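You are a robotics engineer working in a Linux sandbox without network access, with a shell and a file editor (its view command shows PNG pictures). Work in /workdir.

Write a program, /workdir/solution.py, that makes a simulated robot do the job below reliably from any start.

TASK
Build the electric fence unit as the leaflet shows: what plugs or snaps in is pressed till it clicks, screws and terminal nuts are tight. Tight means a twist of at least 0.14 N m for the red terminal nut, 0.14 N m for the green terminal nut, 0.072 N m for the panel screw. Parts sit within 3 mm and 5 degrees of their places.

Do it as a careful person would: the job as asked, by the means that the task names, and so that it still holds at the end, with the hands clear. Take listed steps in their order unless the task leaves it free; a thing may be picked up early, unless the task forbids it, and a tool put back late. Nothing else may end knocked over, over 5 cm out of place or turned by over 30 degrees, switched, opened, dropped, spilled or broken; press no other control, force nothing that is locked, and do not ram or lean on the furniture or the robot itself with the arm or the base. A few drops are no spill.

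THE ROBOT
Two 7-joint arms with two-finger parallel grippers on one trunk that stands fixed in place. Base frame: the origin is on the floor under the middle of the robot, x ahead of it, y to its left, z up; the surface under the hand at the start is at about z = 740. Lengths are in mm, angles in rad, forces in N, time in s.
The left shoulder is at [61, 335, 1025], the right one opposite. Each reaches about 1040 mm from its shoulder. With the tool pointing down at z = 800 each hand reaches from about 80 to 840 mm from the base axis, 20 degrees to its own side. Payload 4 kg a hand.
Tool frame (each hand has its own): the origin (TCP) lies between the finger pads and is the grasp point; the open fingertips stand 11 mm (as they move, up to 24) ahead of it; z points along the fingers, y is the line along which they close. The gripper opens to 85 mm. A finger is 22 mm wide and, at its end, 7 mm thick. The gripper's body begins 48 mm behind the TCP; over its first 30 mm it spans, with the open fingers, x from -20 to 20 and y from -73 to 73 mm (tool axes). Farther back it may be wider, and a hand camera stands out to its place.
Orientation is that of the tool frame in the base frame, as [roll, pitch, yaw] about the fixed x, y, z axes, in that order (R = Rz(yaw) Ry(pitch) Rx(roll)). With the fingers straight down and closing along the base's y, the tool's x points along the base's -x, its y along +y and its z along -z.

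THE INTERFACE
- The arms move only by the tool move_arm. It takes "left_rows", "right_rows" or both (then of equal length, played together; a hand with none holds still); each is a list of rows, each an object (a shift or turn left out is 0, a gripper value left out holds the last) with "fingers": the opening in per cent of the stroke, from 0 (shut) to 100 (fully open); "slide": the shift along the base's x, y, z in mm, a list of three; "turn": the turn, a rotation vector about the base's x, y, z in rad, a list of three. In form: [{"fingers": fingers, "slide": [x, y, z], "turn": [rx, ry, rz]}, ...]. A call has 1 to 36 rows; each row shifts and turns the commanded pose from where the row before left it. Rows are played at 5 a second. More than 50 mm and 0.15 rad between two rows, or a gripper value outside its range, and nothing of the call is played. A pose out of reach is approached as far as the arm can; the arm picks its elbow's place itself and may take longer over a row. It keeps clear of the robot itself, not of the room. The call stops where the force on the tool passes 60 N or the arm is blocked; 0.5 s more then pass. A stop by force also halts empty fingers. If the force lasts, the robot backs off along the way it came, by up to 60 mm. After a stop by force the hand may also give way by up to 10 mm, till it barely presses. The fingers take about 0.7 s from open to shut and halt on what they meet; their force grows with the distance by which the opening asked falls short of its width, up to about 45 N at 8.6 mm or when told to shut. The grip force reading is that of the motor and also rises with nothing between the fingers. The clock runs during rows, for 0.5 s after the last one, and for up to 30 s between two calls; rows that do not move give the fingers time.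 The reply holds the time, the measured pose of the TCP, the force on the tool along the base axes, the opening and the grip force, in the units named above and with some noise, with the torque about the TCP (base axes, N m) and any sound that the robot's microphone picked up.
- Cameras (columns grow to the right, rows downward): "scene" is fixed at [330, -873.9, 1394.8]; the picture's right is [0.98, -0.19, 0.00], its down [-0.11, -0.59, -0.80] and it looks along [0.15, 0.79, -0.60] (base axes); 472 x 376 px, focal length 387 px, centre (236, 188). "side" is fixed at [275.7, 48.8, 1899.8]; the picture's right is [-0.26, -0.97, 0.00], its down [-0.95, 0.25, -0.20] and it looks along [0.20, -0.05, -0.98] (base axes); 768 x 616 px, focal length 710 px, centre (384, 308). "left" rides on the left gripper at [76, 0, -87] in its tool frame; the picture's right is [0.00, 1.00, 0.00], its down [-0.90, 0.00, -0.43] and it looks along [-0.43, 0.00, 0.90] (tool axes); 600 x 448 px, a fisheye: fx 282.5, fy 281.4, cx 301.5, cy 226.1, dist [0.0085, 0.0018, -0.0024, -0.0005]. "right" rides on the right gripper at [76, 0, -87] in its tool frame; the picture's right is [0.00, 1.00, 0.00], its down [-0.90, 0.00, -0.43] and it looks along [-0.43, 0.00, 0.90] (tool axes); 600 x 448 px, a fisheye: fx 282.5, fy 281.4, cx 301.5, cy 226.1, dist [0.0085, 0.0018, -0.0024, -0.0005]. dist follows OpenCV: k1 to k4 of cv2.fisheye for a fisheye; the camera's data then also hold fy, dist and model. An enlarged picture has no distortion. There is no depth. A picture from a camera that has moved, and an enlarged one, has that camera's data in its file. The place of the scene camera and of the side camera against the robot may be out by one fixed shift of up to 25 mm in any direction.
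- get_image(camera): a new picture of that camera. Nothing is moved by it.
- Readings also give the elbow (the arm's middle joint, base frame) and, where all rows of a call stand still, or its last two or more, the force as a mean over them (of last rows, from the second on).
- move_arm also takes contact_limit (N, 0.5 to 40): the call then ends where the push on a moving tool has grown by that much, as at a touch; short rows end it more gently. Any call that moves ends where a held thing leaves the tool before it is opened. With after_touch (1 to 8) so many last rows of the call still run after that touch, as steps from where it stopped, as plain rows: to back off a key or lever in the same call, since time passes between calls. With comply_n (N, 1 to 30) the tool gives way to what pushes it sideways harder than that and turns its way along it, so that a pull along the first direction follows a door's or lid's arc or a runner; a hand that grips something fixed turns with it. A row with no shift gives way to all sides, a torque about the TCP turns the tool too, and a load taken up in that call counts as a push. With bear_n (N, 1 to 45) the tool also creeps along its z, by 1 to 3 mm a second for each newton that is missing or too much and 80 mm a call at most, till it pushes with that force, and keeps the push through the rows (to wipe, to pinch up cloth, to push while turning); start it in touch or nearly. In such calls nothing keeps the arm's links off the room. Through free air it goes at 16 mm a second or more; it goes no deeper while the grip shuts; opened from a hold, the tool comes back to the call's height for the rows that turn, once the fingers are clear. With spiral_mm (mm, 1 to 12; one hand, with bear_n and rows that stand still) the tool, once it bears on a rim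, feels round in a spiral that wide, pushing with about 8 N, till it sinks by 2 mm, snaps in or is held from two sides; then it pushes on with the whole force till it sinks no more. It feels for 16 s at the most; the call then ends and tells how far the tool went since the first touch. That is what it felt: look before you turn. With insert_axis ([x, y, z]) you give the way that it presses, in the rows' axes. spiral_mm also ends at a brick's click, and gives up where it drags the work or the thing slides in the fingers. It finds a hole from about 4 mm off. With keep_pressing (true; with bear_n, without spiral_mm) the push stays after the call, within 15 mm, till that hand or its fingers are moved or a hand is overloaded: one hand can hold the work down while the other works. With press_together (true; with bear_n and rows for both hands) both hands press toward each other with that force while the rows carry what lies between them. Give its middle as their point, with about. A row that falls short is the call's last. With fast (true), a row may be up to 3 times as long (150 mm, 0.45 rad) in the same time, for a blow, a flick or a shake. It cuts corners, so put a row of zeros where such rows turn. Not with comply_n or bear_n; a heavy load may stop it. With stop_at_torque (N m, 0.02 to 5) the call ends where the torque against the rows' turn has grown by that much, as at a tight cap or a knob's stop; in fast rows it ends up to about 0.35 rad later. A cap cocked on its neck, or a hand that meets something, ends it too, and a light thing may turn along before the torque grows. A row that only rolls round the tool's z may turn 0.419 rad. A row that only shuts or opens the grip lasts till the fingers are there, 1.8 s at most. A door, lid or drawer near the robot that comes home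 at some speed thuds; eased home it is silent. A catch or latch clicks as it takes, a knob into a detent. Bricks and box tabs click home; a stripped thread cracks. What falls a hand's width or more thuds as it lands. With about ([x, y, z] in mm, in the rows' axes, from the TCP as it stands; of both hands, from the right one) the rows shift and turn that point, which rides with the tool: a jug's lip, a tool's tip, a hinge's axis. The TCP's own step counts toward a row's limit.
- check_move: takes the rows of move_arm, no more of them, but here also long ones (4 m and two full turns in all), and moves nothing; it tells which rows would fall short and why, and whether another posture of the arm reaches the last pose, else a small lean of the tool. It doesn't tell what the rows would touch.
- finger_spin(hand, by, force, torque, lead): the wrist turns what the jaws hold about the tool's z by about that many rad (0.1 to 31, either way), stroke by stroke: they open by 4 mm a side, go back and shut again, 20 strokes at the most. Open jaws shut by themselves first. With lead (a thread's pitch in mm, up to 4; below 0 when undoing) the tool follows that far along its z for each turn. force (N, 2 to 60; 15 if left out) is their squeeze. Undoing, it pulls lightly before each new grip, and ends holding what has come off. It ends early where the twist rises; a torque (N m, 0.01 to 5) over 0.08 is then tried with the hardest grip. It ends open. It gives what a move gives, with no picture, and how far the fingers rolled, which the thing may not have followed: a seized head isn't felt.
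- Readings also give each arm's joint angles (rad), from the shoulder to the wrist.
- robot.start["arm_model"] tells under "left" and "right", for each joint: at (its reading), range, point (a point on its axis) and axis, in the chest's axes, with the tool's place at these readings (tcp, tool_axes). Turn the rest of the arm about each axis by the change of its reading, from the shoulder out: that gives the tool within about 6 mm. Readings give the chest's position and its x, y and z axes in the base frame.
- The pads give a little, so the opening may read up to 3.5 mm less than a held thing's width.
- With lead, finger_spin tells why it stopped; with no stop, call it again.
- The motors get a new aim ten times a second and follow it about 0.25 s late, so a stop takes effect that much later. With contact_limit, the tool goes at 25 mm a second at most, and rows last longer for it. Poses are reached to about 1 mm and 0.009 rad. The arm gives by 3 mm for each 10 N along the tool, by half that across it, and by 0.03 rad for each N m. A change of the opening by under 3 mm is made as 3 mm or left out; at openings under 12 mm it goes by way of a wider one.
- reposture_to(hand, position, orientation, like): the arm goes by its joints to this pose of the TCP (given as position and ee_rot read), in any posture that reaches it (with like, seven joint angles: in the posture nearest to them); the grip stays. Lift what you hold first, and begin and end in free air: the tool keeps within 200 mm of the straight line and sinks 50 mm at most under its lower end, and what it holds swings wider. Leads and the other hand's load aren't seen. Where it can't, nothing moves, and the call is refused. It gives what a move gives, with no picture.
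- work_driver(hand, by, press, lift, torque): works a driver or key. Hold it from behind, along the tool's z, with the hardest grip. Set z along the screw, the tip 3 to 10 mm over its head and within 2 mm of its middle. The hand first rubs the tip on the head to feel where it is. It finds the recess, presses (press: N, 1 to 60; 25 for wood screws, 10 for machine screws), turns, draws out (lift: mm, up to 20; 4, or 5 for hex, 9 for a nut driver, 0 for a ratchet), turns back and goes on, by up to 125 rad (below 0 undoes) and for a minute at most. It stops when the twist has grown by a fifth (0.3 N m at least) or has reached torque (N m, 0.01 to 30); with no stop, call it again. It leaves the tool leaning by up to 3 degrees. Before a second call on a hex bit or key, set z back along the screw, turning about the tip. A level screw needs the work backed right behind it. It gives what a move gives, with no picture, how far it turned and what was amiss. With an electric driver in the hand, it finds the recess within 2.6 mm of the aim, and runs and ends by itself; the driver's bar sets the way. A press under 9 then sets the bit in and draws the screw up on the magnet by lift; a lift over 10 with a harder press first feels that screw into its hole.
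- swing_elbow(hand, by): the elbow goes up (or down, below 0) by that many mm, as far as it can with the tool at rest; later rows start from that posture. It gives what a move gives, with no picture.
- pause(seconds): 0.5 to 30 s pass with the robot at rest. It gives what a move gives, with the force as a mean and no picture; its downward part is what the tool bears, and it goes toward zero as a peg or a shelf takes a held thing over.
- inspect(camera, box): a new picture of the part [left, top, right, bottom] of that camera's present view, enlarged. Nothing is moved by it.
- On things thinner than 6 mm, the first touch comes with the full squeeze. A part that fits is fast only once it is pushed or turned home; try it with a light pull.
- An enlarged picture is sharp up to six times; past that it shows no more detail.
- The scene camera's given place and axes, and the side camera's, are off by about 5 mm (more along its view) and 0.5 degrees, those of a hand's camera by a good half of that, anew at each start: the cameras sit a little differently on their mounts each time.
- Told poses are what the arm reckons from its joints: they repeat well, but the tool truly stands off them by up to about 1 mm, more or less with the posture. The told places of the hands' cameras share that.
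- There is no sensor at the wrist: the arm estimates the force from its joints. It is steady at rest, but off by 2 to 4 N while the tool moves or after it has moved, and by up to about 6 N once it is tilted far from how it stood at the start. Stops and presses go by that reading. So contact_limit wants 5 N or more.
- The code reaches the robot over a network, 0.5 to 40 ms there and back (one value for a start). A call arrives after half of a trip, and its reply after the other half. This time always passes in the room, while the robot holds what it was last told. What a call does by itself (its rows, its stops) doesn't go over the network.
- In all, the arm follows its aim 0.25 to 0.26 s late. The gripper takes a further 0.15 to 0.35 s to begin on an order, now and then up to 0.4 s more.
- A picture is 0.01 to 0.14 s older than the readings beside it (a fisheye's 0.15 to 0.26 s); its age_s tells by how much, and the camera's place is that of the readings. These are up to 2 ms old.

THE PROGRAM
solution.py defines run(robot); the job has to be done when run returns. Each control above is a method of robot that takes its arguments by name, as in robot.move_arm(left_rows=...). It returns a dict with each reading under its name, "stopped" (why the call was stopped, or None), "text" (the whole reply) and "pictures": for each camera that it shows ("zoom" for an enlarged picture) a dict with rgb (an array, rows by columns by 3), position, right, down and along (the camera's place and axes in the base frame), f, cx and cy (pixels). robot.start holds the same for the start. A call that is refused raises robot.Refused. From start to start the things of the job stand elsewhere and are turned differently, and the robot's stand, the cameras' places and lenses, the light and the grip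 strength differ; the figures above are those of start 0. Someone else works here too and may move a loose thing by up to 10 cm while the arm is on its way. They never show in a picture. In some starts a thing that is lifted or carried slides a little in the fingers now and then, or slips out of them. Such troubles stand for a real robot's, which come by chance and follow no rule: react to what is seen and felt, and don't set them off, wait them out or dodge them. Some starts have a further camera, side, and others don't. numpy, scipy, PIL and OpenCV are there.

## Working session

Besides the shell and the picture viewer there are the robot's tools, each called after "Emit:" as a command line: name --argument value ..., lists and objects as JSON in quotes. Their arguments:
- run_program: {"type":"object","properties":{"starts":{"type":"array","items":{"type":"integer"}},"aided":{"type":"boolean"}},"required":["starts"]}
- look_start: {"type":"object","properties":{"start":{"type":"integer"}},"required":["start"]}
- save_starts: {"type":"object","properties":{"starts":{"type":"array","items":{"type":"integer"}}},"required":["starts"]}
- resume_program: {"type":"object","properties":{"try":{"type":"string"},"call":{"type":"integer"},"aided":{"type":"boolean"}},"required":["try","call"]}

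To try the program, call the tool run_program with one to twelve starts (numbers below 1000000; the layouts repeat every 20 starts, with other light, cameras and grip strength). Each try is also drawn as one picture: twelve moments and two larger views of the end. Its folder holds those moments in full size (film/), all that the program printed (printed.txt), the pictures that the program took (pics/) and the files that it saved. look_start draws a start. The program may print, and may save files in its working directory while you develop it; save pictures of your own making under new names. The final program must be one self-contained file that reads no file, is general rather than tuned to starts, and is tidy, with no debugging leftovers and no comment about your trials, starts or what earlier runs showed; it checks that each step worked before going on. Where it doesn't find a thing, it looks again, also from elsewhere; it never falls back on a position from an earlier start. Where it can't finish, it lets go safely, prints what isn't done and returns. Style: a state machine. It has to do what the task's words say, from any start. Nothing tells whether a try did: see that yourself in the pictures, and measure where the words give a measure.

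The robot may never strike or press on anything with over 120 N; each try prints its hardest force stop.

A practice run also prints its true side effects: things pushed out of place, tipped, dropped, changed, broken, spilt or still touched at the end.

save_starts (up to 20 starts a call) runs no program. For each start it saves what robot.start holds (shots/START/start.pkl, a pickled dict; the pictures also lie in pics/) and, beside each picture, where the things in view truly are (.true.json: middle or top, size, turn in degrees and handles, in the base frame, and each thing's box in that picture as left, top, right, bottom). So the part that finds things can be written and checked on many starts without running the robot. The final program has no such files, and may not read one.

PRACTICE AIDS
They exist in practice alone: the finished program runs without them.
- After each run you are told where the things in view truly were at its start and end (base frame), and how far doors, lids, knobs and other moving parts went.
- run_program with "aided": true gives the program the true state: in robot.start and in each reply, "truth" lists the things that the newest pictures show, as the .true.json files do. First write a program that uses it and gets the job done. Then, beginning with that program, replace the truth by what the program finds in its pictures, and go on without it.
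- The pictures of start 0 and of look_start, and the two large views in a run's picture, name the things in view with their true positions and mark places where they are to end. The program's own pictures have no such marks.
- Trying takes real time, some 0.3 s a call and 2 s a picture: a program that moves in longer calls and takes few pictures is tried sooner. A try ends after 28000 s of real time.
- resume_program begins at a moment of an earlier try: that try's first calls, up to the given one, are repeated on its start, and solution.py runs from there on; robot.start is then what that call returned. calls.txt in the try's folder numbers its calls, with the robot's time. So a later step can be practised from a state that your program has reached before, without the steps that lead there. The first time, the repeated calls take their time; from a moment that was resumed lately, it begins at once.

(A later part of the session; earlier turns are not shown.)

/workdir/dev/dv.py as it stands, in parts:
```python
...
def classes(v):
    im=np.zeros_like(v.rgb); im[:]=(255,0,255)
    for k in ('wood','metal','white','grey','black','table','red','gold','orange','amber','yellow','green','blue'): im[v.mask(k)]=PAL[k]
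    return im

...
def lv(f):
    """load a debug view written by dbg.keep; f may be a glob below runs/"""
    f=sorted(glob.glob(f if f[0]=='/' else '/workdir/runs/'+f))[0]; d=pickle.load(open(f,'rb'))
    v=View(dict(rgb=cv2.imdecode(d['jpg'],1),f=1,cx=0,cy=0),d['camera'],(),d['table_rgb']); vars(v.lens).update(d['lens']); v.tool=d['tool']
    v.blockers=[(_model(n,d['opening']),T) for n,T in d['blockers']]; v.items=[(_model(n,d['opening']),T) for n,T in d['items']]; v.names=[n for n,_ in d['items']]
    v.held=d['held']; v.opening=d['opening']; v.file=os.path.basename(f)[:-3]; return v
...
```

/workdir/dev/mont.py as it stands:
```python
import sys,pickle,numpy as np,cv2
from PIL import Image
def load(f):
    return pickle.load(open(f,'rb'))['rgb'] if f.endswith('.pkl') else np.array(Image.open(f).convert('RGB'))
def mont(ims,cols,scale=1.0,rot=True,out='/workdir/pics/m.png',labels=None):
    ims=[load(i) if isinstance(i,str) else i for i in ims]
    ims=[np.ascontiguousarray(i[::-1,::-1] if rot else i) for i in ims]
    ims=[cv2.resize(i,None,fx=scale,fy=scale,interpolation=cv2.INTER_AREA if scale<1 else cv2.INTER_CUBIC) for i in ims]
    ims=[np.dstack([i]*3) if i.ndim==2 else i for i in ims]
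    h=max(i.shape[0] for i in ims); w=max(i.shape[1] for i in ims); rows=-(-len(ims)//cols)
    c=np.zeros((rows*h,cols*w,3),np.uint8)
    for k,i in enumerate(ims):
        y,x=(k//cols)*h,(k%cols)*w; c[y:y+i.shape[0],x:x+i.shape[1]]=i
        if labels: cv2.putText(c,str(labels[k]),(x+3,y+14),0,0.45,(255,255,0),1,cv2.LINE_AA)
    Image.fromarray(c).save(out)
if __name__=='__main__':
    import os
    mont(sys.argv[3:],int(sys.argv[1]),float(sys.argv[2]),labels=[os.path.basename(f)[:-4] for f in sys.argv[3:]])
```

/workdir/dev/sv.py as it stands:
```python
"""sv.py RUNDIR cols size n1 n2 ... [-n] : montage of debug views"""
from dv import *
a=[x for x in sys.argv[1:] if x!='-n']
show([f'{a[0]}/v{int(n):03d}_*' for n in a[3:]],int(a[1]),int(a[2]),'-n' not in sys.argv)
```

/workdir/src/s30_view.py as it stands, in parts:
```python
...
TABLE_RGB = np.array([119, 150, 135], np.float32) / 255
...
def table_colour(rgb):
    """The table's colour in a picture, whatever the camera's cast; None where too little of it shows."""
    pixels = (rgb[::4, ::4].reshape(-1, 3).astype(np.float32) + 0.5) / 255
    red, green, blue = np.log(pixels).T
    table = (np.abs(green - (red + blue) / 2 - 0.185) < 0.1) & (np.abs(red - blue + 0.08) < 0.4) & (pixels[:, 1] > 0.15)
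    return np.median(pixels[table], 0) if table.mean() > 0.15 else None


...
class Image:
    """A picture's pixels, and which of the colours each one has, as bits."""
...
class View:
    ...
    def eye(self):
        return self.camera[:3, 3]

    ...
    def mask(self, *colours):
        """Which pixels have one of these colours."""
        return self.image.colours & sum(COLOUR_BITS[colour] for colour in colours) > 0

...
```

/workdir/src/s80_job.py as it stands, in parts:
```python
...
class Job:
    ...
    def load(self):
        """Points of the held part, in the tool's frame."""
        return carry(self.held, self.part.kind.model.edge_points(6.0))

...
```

View /workdir/pics/m.png

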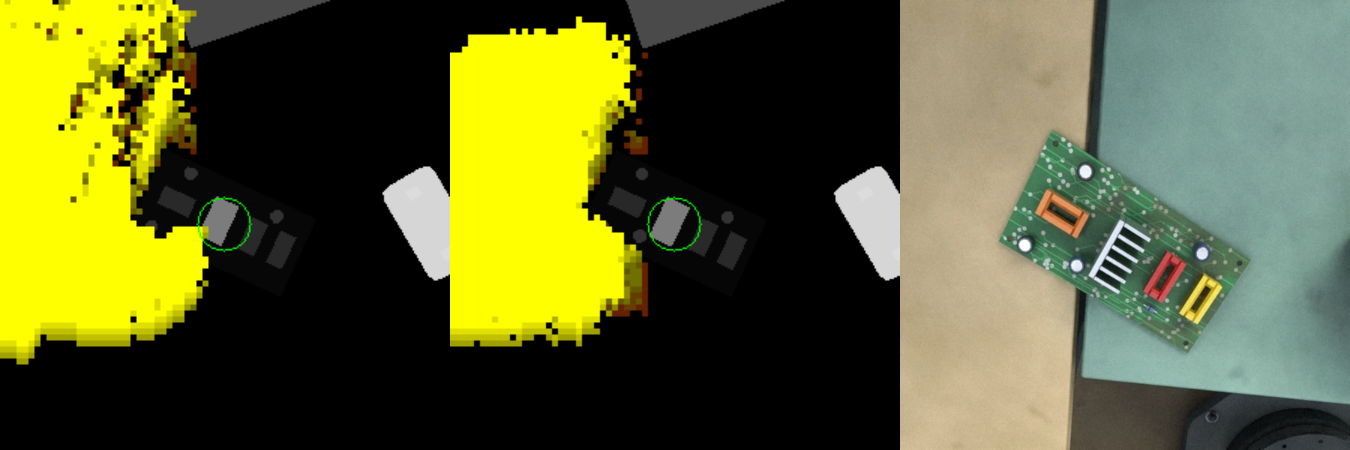

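```bash
cd /workdir/dev; python3 - <<'EOF'
from dv import *
import PIL.Image
def hsv(v):
    b=cv2.GaussianBlur(v.rgb.astype(np.float32),(0,0),0.7)*(TABLE_RGB/v.image.table_rgb/255); return cv2.cvtColor(b,cv2.COLOR_RGB2HSV)
ims=[]
for r in sorted(glob.glob('/workdir/runs/02[689]_start*')):
    vs=[lv(f) for f in sorted(glob.glob(r+'/v*_survey_*'))[:18]]
    if not vs: continue
    best=None
    for v in vs:
        h=hsv(v); m=((h[...,0]>15)&(h[...,0]<75)&(h[...,1]>0.08)&(h[...,1]<0.5)&(h[...,2]>0.45)); m=cv2.erode(m.astype(np.uint8),np.ones((15,15)))>0
        if best is None or m.sum()>best[0]: best=(m.sum(),v,h[m],m)
    n,v,h,m=best
    if n>3000:
        print(r[14:],n,np.percentile(h,[5,50,95],axis=0).T.round(2).tolist(),'wood share',v.mask('wood')[m].mean().round(2),v.eye.round())
        ims.append(cv2.resize(v.rgb,(190,190)))
while len(ims)%8: ims.append(0*ims[0])
PIL.Image.fromarray(np.vstack([np.hstack(ims[i:i+8]) for i in range(0,len(ims),8)])).save('/workdir/pics/m.png')
EOF
```

```text
026_start46 150425 [[38.07, 39.81, 41.23], [0.29, 0.31, 0.34], [0.65, 0.73, 0.79]] wood share 1.0 [ 604.  498. 1104.]
026_start47 154717 [[37.63, 39.31, 41.09], [0.29, 0.31, 0.33], [0.77, 0.84, 0.9]] wood share 1.0 [ 449.  614. 1103.]
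026_start48 152142 [[37.06, 38.89, 40.4], [0.31, 0.33, 0.36], [0.81, 0.91, 1.01]] wood share 1.0 [ 837.  520. 1101.]
026_start49 153421 [[36.74, 38.85, 39.94], [0.31, 0.33, 0.35], [0.79, 0.88, 1.0]] wood share 1.0 [ 813.  528. 1107.]
026_start51 134753 [[23.67, 25.42, 27.07], [0.24, 0.26, 0.31], [0.59, 0.74, 0.86]] wood share 1.0 [ 767.   16. 1111.]
026_start52 149986 [[36.04, 38.05, 39.67], [0.35, 0.36, 0.39], [0.77, 0.86, 0.95]] wood share 1.0 [ 810.  525. 1111.]
026_start57 125226 [[25.23, 26.73, 28.9], [0.24, 0.25, 0.29], [0.56, 0.71, 0.82]] wood share 1.0 [ 839.  170. 1110.]
026_start61 153181 [[37.08, 39.38, 41.12], [0.33, 0.35, 0.38], [0.79, 0.89, 0.98]] wood share 1.0 [ 812.  529. 1104.]
026_start62 147914 [[39.7, 42.41, 46.59], [0.27, 0.3, 0.33], [0.79, 0.85, 0.9]] wood share 0.63 [ 556.  495. 1103.]
028_start66 149638 [[39.31, 40.7, 41.83], [0.31, 0.33, 0.35], [0.78, 0.84, 0.92]] wood share 1.0 [ 605.  500. 1102.]
028_start68 152105 [[37.31, 40.61, 42.73], [0.32, 0.34, 0.37], [0.54, 0.82, 0.88]] wood share 0.97 [ 607.  551. 1106.]
028_start69 154225 [[35.32, 38.86, 40.78], [0.32, 0.34, 0.37], [0.51, 0.86, 0.93]] wood share 1.0 [ 555.  553. 1105.]
028_start71 139956 [[35.98, 38.24, 39.73], [0.35, 0.37, 0.39], [0.6, 0.71, 0.8]] wood share 1.0 [ 509.  385. 1103.]
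028_start72 149432 [[32.97, 35.24, 37.22], [0.28, 0.3, 0.33], [0.71, 0.79, 0.88]] wood share 1.0 [ 810.  524. 1100.]
028_start74 129148 [[41.72, 44.02, 46.14], [0.25, 0.27, 0.31], [0.57, 0.64, 0.7]] wood share 0.23 [ 608.  383. 1098.]
028_start77 137712 [[36.66, 37.58, 38.84], [0.32, 0.34, 0.37], [0.82, 0.9, 0.99]] wood share 1.0 [ 604.  553. 1100.]
028_start78 141548 [[38.6, 41.19, 43.18], [0.32, 0.34, 0.37], [0.76, 0.88, 0.96]] wood share 0.9 [ 791.  532. 1109.]
028_start81 149846 [[36.58, 38.69, 40.98], [0.32, 0.34, 0.37], [0.78, 0.89, 0.98]] wood share 1.0 [ 812.  523. 1105.]
028_start82 150897 [[37.61, 39.9, 40.58], [0.3, 0.33, 0.35], [0.77, 0.85, 0.92]] wood share 1.0 [ 557.  499. 1104.]
029_start100 133331 [[36.81, 39.03, 41.08], [0.31, 0.33, 0.37], [0.69, 0.8, 0.87]] wood share 1.0 [ 806.  385. 1111.]
029_start103 144056 [[38.01, 40.72, 42.53], [0.32, 0.34, 0.36], [0.62, 0.71, 0.78]] wood share 0.99 [ 474.  394. 1097.]
029_start104 150707 [[36.65, 38.17, 39.39], [0.29, 0.31, 0.35], [0.77, 0.89, 0.95]] wood share 1.0 [ 790.  534. 1115.]
029_start105 139362 [[37.37, 39.79, 40.8], [0.32, 0.34, 0.37], [0.74, 0.87, 0.93]] wood share 1.0 [ 779.  438. 1103.]
029_start107 172186 [[35.4, 39.87, 41.75], [0.29, 0.34, 0.36], [0.5, 0.75, 0.84]] wood share 1.0 [ 447.  614. 1103.]
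029_start119 141242 [[36.78, 39.25, 41.44], [0.32, 0.34, 0.37], [0.78, 0.88, 0.99]] wood share 1.0 [ 805.  573. 1107.]
029_start66 149173 [[39.3, 40.69, 41.83], [0.31, 0.33, 0.35], [0.78, 0.84, 0.92]] wood share 1.0 [ 604.  499. 1103.]
029_start72 149486 [[33.08, 35.26, 37.19], [0.28, 0.3, 0.33], [0.7, 0.79, 0.88]] wood share 1.0 [ 808.  523. 1101.]
029_start74 129320 [[42.89, 45.25, 47.49], [0.25, 0.27, 0.3], [0.57, 0.64, 0.7]] wood share 0.06 [ 607.  383. 1098.]
029_start82 152254 [[36.89, 39.96, 40.65], [0.31, 0.33, 0.36], [0.5, 0.86, 0.93]] wood share 1.0 [ 558.  499. 1103.]
```

View /workdir/pics/m.png

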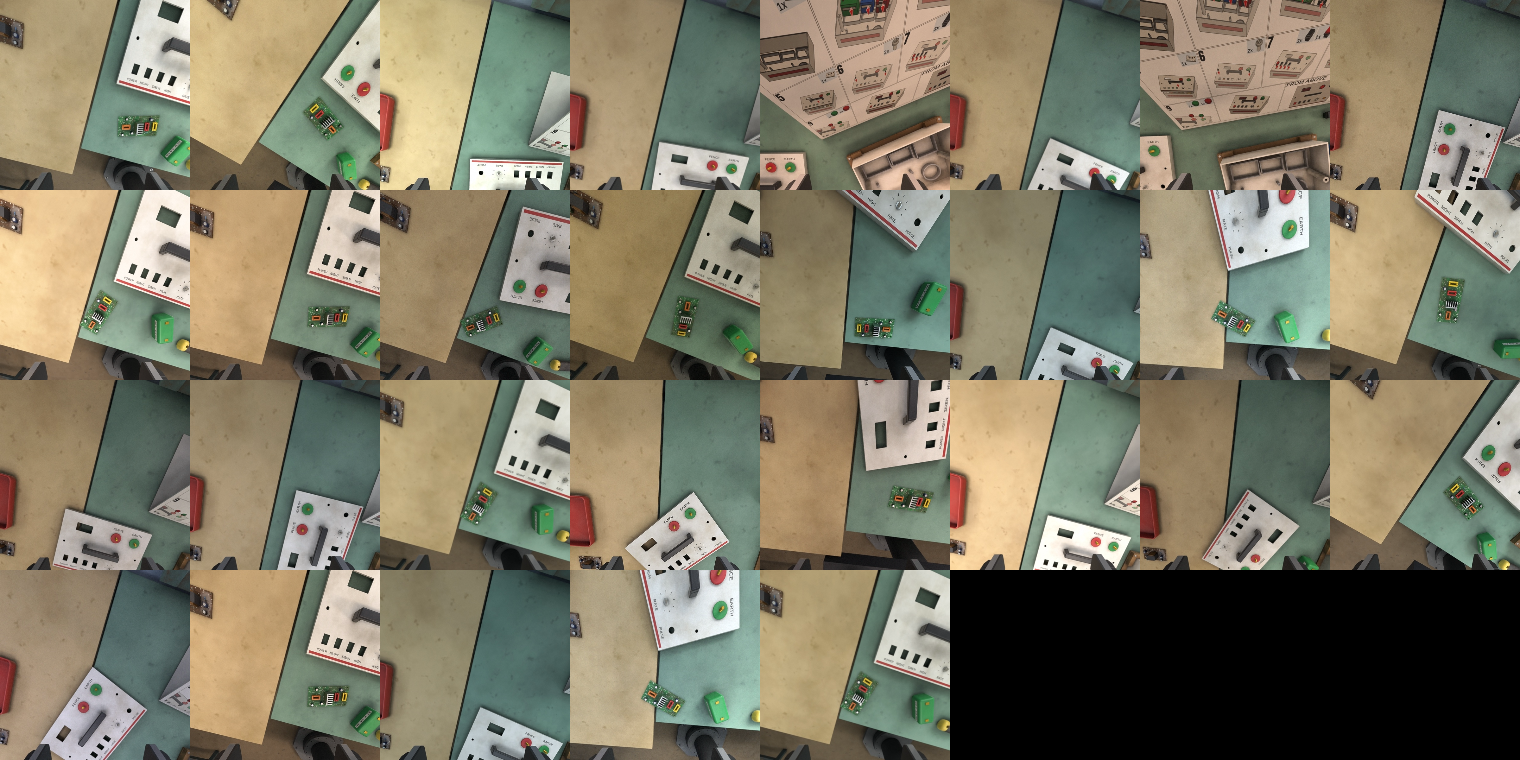

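```bash
cd /workdir/dev; python3 - <<'EOF'
from dv import *
import PIL.Image
ims=[]
for r in ('026_start51','026_start57'):
    vs=[lv(f) for f in sorted(glob.glob('/workdir/runs/'+r+'/v*_survey_*'))[:18]]
    for v in vs:
        t=table_colour(v.rgb); print(r,v.file,v.image.table_rgb,t if t is None else '')
    for v in vs[:8]:
        ims.append(cv2.resize(v.rgb,(190,190)))
    for v in vs[:8]:
        ims.append(cv2.resize(classes(v),(190,190)))
PIL.Image.fromarray(np.vstack([np.hstack(ims[i:i+8]) for i in range(0,len(ims),8)])).save('/workdir/pics/m.png')
EOF
```

```text
026_start51 v011_survey_transformer [0.47 0.59 0.53] 
026_start51 v012_survey_transformer [0.47 0.59 0.53] 
026_start51 v013_survey_transformer [0.47 0.59 0.53] 
026_start51 v014_survey_transformer [0.47 0.59 0.53] 
026_start51 v015_survey_transformer [0.47 0.59 0.53] 
026_start51 v016_survey_transformer [0.47 0.59 0.53] 
026_start51 v017_survey_transformer [0.47 0.59 0.53] 
026_start51 v018_survey_transformer [0.47 0.59 0.53] 
026_start51 v019_survey_transformer [0.47 0.59 0.53] 
026_start51 v020_survey_transformer [0.45 0.54 0.47] 
026_start51 v021_survey_transformer [0.45 0.54 0.48] 
026_start51 v022_survey_transformer [0.37 0.44 0.39] 
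026_start51 v023_survey_transformer [0.42 0.5  0.45] 
026_start51 v024_survey_transformer [0.44 0.53 0.47] 
026_start51 v025_survey_transformer [0.44 0.53 0.46] 
026_start51 v026_survey_transformer [0.45 0.55 0.49] 
026_start51 v027_survey_transformer [0.42 0.51 0.45] 
026_start51 v028_survey_transformer [0.41 0.49 0.44] 
026_start57 v011_survey_transformer [0.47 0.59 0.53] 
026_start57 v012_survey_transformer [0.47 0.59 0.53] 
026_start57 v013_survey_transformer [0.47 0.59 0.53] 
026_start57 v014_survey_transformer [0.47 0.59 0.53] 
026_start57 v015_survey_transformer [0.47 0.59 0.53] 
026_start57 v016_survey_transformer [0.47 0.59 0.53] 
026_start57 v017_survey_transformer [0.47 0.59 0.53] 
026_start57 v018_survey_transformer [0.47 0.59 0.53] 
026_start57 v019_survey_transformer [0.47 0.59 0.53] 
026_start57 v020_survey_transformer [0.43 0.5  0.41] 
026_start57 v021_survey_transformer [0.36 0.44 0.36] 
026_start57 v022_survey_transformer [0.39 0.46 0.38] 
026_start57 v023_survey_transformer [0.4  0.47 0.39] 
026_start57 v024_survey_transformer [0.45 0.53 0.44] 
026_start57 v025_survey_transformer [0.47 0.56 0.46] 
026_start57 v026_survey_transformer [0.47 0.56 0.46] 
026_start57 v027_survey_transformer [0.48 0.58 0.48] 
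026_start57 v028_survey_transformer [0.39 0.47 0.39] 
```

View /workdir/pics/m.png

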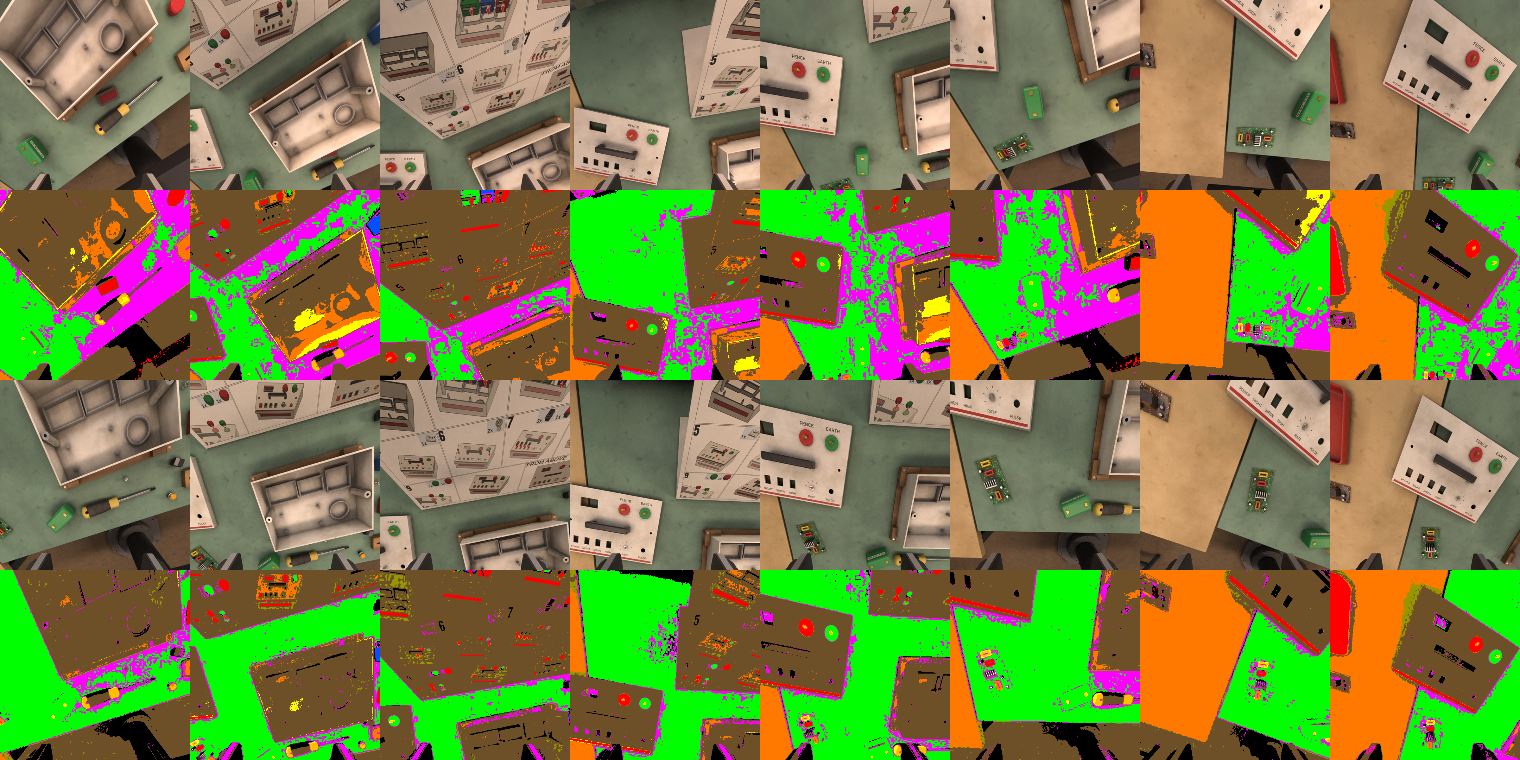

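```bash
cd /workdir/dev; python3 - <<'EOF'
from dv import *
rows=[]
for r in sorted(glob.glob('/workdir/runs/02[5689]_start*')):
    fs=sorted(glob.glob(r+'/v*_survey_*'))[:18]
    for part in (fs[:9],fs[9:]):
        ts=[]
        for f in part:
            d=pickle.load(open(f,'rb')); t=table_colour(cv2.imdecode(d['jpg'],1))
            if t is not None: ts.append(np.log(t))
        if ts:
            ts=np.array(ts); g=ts[:,1]-(ts[:,0]+ts[:,2])/2; rb=ts[:,0]-ts[:,2]
            rows.append((r[14:],len(ts),np.median(g),np.ptp(g),np.median(rb),np.ptp(rb),np.exp(np.median(ts[:,1]))))
a=np.array([x[1:] for x in rows]); print(len(a)); print(np.percentile(a,[0,5,50,95,100],axis=0)); print(a.std(0))
EOF
```

```text
68
[[ 8.    0.12  0.   -0.32  0.02  0.38]
 [ 9.    0.14  0.01 -0.2   0.02  0.42]
 [ 9.    0.16  0.01 -0.09  0.04  0.52]
 [ 9.    0.2   0.03  0.02  0.08  0.64]
 [ 9.    0.2   0.05  0.15  0.09  0.67]]
[0.17 0.02 0.01 0.07 0.02 0.07]
```

```bash
cd /workdir/runs; grep -h " housing (" 02[5689]_start*/log.txt | sed 's/array//; s/np.float64//' | awk '{print $NF}' | sort -n | cut -c1-4 | tr '\n' ' '; echo; /workdir/dev/lg 029_start107 0 140 | grep -v stock | head -40;  /workdir/dev/lg 029_start103 0 30 all | head -20; cd ../dev; python3 sv.py 029_start107 4 390 1 2 3 4
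```

```text
0.48 0.50 0.53 0.54 0.55 0.60 0.61 0.61 0.62 0.63 0.63 0.64 0.64 0.64 0.66 0.66 0.67 0.68 0.68 0.68 0.69 0.69 0.71 0.71 0.73 0.73 0.74 0.74 0.74 0.75 0.75 0.76 0.77 0.79 0.79 0.79 0.80 0.80 0.80 0.80 0.80 0.81 0.84 0.85 0.87 
0 == locate transformer
12 housing (array([ 771.31, -579.91,  741.84]), -179.7478576901199) 0.506578947368421
12 == calibrate transformer
29 calibrated [ 769.57 -578.49  740.17] 179.51145049024004 [  92.61    3.49 -102.09] 5.66
29 SETBACK the right camera's views of the housing differ by 5.7 mm
29 == recover transformer
29 == locate transformer
38 housing (array([ 771.94, -582.53,  740.72]), -179.6611642725618) 0.5394736842105263
38 == calibrate transformer
56 calibrated [ 767.27 -591.3   740.  ] 179.9506523005171 [ 77.73  -0.91 -84.22] 2.55
56 SETBACK the right camera's views of the housing differ by 2.6 mm
56 == recover transformer
56 == locate transformer
64 housing (array([ 771.95, -582.33,  740.56]), -179.6409297774064) 0.5460526315789473
64 == calibrate transformer
81 calibrated [ 770.88 -583.42  740.18] -179.90314288014358 [ 80.63   5.05 -93.05] 5.76
81 SETBACK the right camera's views of the housing differ by 5.8 mm
81 == recover transformer
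81 == locate transformer
89 housing (array([540.4 , 148.66, 745.47]), -0.3427070155315923) 0.5567567567567567
89 == calibrate transformer
104 calibrated [539.67 150.19 740.24] -0.19815671629052972 [ 73.79  -4.67 -74.89] 0.23
127 calibrated [540.2  149.69 740.06] -0.09631711756424394 [ 75.3    0.08 -85.29] 0.26
127 == survey transformer
      ~0.0 r [ 428.2 -335.4 1103.5] F [0. 0. 0.] w 85.1 tw -3.1 q [ 2.1 -0.6  1.4  1.6  0.6  1.7  2.5] {}
      ~0.0 l [ 539.9   61.3 1080.5] F [0. 0. 0.] w 85.1 tw -2.6 q [ 0.3  0.6 -0.5  0.9  0.3  1.6  2.5] {}
0 == locate transformer
      ~7.1 l [ 329.7  601.1 1040.2] F [ 0.7 -0.3 -1.9] w 85.1 tw -0.0 q [-0.5  0.2  0.4  1.7 -0.1  1.3  0.1] {}
      ~11.5 r [ 510.3  -53.8 1091.9] F [ 0.5  2.  -1.3] w 85.1 tw 0.3 q [ 3.1 -0.8  1.6  1.2  1.   1.7 -0.2] {'right hand out of reach, approached as far as the arm can': 'row 18 (row 18: joint 1 at its end (1 
12 SETBACK the right hand was stopped: out of reach
12 == recover transformer
12 == locate transformer
      ~19.9 r [ 480.3 -327.4 1090. ] F [ 0.9  1.1 -1.5] w 85.1 tw 0.0 q [ 0.   0.3  0.   1.4 -0.   1.5  0. ] {}
      ~22.4 r [ 524.7   -2.1 1088.7] F [ 0.6  1.2 -0.2] w 85.1 tw -0.1 q [ 0.6  0.5 -0.2  1.   0.2  1.4 -0.2] {}
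      ~24.2 r [ 517.2  158.1 1087.9] F [-0.8  1.2  0.3] w 85.1 tw -0.2 q [ 0.9  0.9 -0.2  0.4  0.3  1.7 -0.2] {}
24 housing (array([541.44, -53.14, 739.31]), -0.026397421701017873) 0.6693989071038251
24 == calibrate transformer
      ~27.8 r [ 513.8  -62.  1029.9] F [ 0.9 -0.1 -1.3] w 85.1 tw -0.2 q [ 0.4  0.5 -0.2  1.2  0.1  1.4 -0.3] {}
```

View /workdir/pics/m.png

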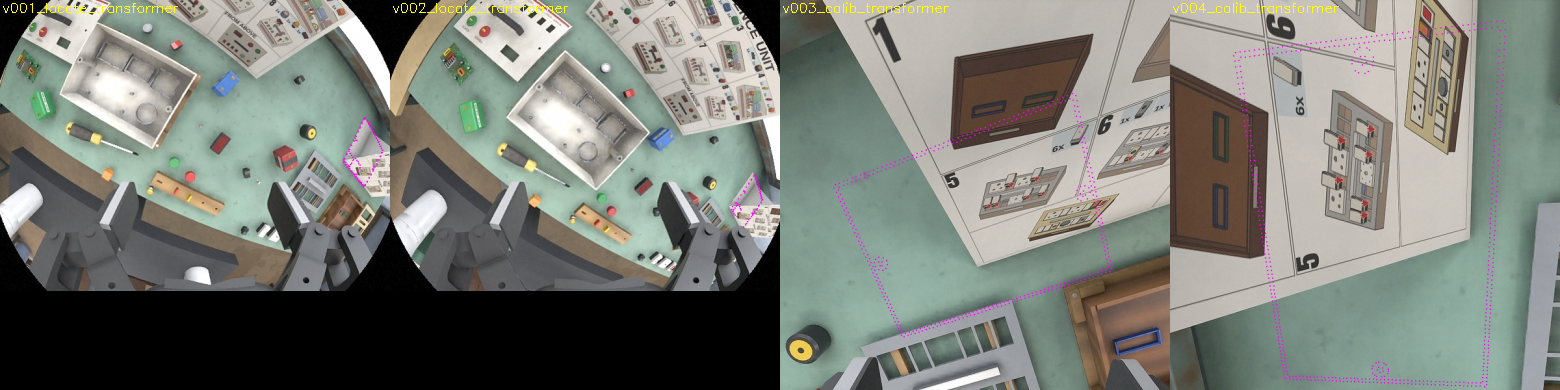

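```bash
cd /workdir/runs; /workdir/dev/lg 029_start107 0 3000 | grep -n "" | sed -n '/choose lamp/,+400p' | grep -v " rest \|sighting" | cut -c1-150 | head -64; grep -c check_move 029_start107/calls.txt; sed -n 1,3p 029_start107/calls.txt | cut -c1-200
```

```text
275:619 == choose lamp [real 1018 cpu 83 MB 504]
276:619 == sight lamp
277:621   sight [-0.09 -0.93 -1.15] -0.0 lean 0 0.9
278:621 == prepare lamp
279:621   holds 112 60 60
280:621   plan left direct cost 0.9 grasp 0.8 15 lean [0.02 0.07 0.  ] [0. 0. 0.]
281:621 == approach lamp
282:624   hover [ 0.36  0.51 -0.3 ] -0.0 0.89
283:626 == take lamp
284:629 == carry lamp
285:634 DROP lamp [-131.86 -130.17  107.53] table
286:634 SETBACK dropped
287:634 == recover lamp
288:638 == search lamp
289:638 TRUTH None
291:644 stock lamp [351.96   7.89 751.26] -176 100 0.7
314:644 == choose lamp [real 1052 cpu 87 MB 504]
315:644 == sight lamp
330:659   sight [ 0.06 -0.49 -1.05] -1.7 lean 99 0.69
331:659 == prepare lamp
332:659   holds 2 60 0
333:659   cannot follow left 18.7
334:659   cannot follow left 17.9
335:659   cannot follow left 17.6
336:659   cannot follow left 17.5
337:659   cannot follow left 18.7
338:659   cannot follow left 17.7
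339:659   cannot follow left 18.0
340:659   cannot follow left 17.5
341:659   cannot follow left 18.8
342:659   cannot follow left 17.6
343:659   cannot follow left 17.7
344:659   cannot follow left 17.5
345:680   cannot follow right 18.6
346:682   cannot follow left 19.1
347:682   cannot follow left 17.8
348:683   cannot follow right 17.9
349:687   cannot follow left 18.8
350:687   cannot follow left 17.5
351:687   cannot follow left 17.6
352:687   cannot follow left 18.0
353:691   cannot follow right 18.8
354:693   cannot follow left 19.2
355:694   cannot follow right 17.5
356:695   cannot follow left 17.9
357:695   holds 2 60 0
358:695   cannot follow left 18.7
359:695   cannot follow left 17.9
360:695   cannot follow left 17.6
361:695   cannot follow left 17.5
362:695   cannot follow left 18.7
363:695   cannot follow left 17.7
364:695   cannot follow left 18.0
365:695   cannot follow left 17.5
366:695   cannot follow left 18.8
367:695   cannot follow left 17.6
368:695   cannot follow left 17.7
369:695   cannot follow left 18.2
370:711   cannot follow right 18.6
371:712   cannot follow left 19.1
372:712   cannot follow left 17.8
373:713   cannot follow right 17.9
374:717   cannot follow left 18.8
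375:717   cannot follow left 17.5
315
1 0.1 s get_image
2 0.1 s get_image
3 4.8 s move_arm
```

```bash
cd /workdir/runs; for s in 74 104; do /workdir/dev/lg 029_start$s 0 3000 | grep -E "== (choose|take) .*(fuse|relay)|plan |SETBACK|  sight |cannot|DROP" | sed -n '/fuse/,$p' | cut -c1-150 | head -48; echo; done
```

```text
284 == choose red fuse [real 672 cpu 57 MB 503]
291   sight [-0.08 -0.11 -0.32] -0.8 lean 0 0.91
291   plan right direct cost 2.0 grasp 1.2 19 lean [-0.02 -0.02  0.  ] [-0. -0.  0.]
298 == take red fuse
305 DROP red fuse [-162.76 -201.52  103.08] table
305 SETBACK dropped
318 == choose red fuse [real 721 cpu 59 MB 503]
331   sight [ 0.2  -0.57  0.11] -1.8 lean 90 0.68
331   plan right via [ 508.21 -104.21] tilt 123 cost 10.6 grasp 1.8 19.0 lean [-1.62 -0.73  0.  ] [-23.47 -23.47   0.  ]
350 == take red fuse
380   sight [-13.97  16.39 -19.12] 178.6 lean 91 0.94
380   plan right via [508.21 -91.79] tilt 123 cost 5.6 grasp 1.8 19.0 lean [-0.01  0.97  0.  ] [ 23.47 -23.47   0.  ]
396 == take red fuse
415   sight [0.63 2.61 0.04] 0.9 lean 123 0.04
415 SETBACK the red fuse is not where it was thought to be
464 == choose red fuse [real 967 cpu 91 MB 503]
490   sight [ 0.53 -0.42 -0.63] 0.1 lean 90 0.93
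490   plan right via [508.21 -91.79] tilt 123 cost 5.3 grasp 1.8 19.0 lean [0.16 0.13 0.  ] [ 23.47 -23.47   0.  ]
511 == take red fuse
537   sight [  3.51   4.73 -19.12] 0.8 lean 90 0.95
537   plan right via [508.21 -91.79] tilt 123 cost 5.3 grasp 1.8 19.0 lean [ 0.6  -0.01  0.  ] [ 23.47 -23.47   0.  ]
560 == take red fuse
588   sight [-12.32 -13.95 -18.36] -175.1 lean 91 0.69
588   plan right via [ 508.21 -104.21] tilt 123 cost 5.6 grasp 1.8 19.0 lean [-1.35  0.44  0.  ] [-23.47 -23.47   0.  ]
606 == take red fuse
633   sight [ -2.89   4.   -18.51] 1.9 lean 93 0.68
633   plan right via [508.21 -91.79] tilt 123 cost 8.7 grasp 4.8 19.0 lean [-2.01 -2.19  0.  ] [ 23.47 -23.47   0.  ]
654 == take red fuse
682   sight [  3.03   0.09 -19.34] -2.5 lean 90 0.72
682   plan right via [508.21 -91.79] tilt 123 cost 5.3 grasp 1.8 19.0 lean [0.25 0.34 0.  ] [ 23.47 -23.47   0.  ]
701 == take red fuse
729   sight [ -2.58   0.56 -19.11] -1.8 lean 90 0.69
729   plan right via [508.21 -91.79] tilt 123 cost 5.4 grasp 1.8 19.0 lean [0.64 0.58 0.  ] [ 23.47 -23.47   0.  ]
747 == take red fuse
775   sight [  1.68   1.78 -19.33] -0.1 lean 90 0.69
775 == choose relay [real 1318 cpu 170 MB 503]
786   sight [-0.02 -0.15  0.39] -0.2 lean 0 0.91
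790   plan right direct cost 1.0 grasp 0.0 22 lean [-0.07 -0.06  0.  ] [-0. -0.  0.]
798 == take relay
806 DROP relay [ -68.4  -317.97  112.05] table
806 SETBACK dropped
817 == choose relay [real 1373 cpu 173 MB 503]
831   sight [-18.67  28.23   0.14] 179.6 lean 89 0.49
831   plan right via [ 602. -478.] tilt 0 cost 14.4 grasp 1.5 22.0 lean [28.44 18.33  0.  ] [-38.89 -38.89   0.  ]
849 == take relay
867   sight [-0.53 -0.93  0.  ] -9.7 lean 0 0.0
867 SETBACK the relay is not where it was thought to be
919 == choose relay [real 1562 cpu 192 MB 503]

498 == choose yellow fuse [real 918 cpu 84 MB 501]
506   sight [-0.03 -0.34 -0.42] -0.2 lean 0 0.95
506   plan right direct cost 0.6 grasp 0.0 19 lean [0.14 0.06 0.  ] [-0.  0.  0.]
512 == take yellow fuse
520 DROP yellow fuse [-107.64 -136.53  103.53] table
520 SETBACK dropped
531 == choose yellow fuse [real 953 cpu 87 MB 501]
545   sight [ 0.36  0.36 -0.39] -0.5 lean 89 0.9
558   plan left via [469.42 449.42] tilt 90 cost 2.5 grasp 1.8 19.0 lean [-0.76  0.14  0.  ] [-0.  0.  0.]
570 == take yellow fuse
599   sight [-0.33 -1.51 -0.41] 0.3 lean 90 0.83
608   plan right direct cost 25.3 grasp 4.8 19.0 lean [ 46.25 -45.7    0.  ] [25.   -0.04  0.  ]
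624 == take yellow fuse
648 == choose relay [real 1070 cpu 103 MB 501]
652   sight [-0.06  0.18 -0.26] -0.3 lean 0 0.93
656   plan right direct cost 1.0 grasp 0.0 22 lean [-0.06  0.04  0.  ] [-0. -0.  0.]
663 == take relay
671 DROP relay [-147.08 -258.44  109.04] table
671 SETBACK dropped
682 == choose relay [real 1105 cpu 105 MB 501]
696   sight [ 0.14  0.19 -0.7 ] 110.8 lean 180 0.78
696   plan right via [453.42 433.42] tilt 123 cost 17.4 grasp 2.6 22.0 lean [-0.09 -0.09  0.  ] [ 40.17 -40.17   0.  ]
723 == take relay
754   sight [-3.1  -3.22  0.09] -11.6 lean 123 0.15
754 SETBACK the relay is not where it was thought to be
801 == choose relay [real 1314 cpu 138 MB 501]
825   sight [ 0.21  0.79 -0.02] -0.4 lean 90 0.66
825   plan left via [462. 322.] tilt 0 cost 19.6 grasp 2.6 22.0 lean [-32.04 -31.8    0.  ] [-45.   0.   0.]
843 == take relay
844 SETBACK the fingers shut to 29.2 mm on the relay
854 == choose relay [real 1382 cpu 147 MB 501]
867   sight [-0.35  0.11 -0.71] -1.5 lean 89 0.73
877   plan right via [ 452.25 -607.75] tilt 90 cost 10.1 grasp 1.5 22.0 lean [35.62 -1.74  0.  ] [-24.75  24.75   0.  ]
887 == take relay
905 SETBACK the hand was stopped over the relay's seat: stopped in row 20 (right hand): the force on the tool changed by as much as was asked; the com
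947   sight [0.55 0.06 0.77] 178.7 lean 91 0.78
947   plan left via [462. 322.] tilt 0 cost 19.2 grasp 1.5 22.0 lean [-46.22   1.45   0.  ] [ 31.82 -31.82   0.  ]
967 == take relay
999   sight [ 0.39 -0.57 -0.87] -0.9 lean 0 0.83
1010   plan left direct cost 0.3 grasp 0.0 22 lean [-0.07  0.37  0.  ] [0. 0. 0.]
1022 == take relay
1047 == choose red fuse [real 1637 cpu 170 MB 501]
1055   sight [-0.22 -0.17 -0.32] -1.6 lean 0 0.86
1055   plan right direct cost 2.2 grasp 0.0 19 lean [0.06 0.04 0.  ] [-0.  0.  0.]
1062 == take red fuse
1070 DROP red fuse [-147.71 -178.86  103.09] table
1070 SETBACK dropped
1081 == choose red fuse [real 1680 cpu 171 MB 501]
```

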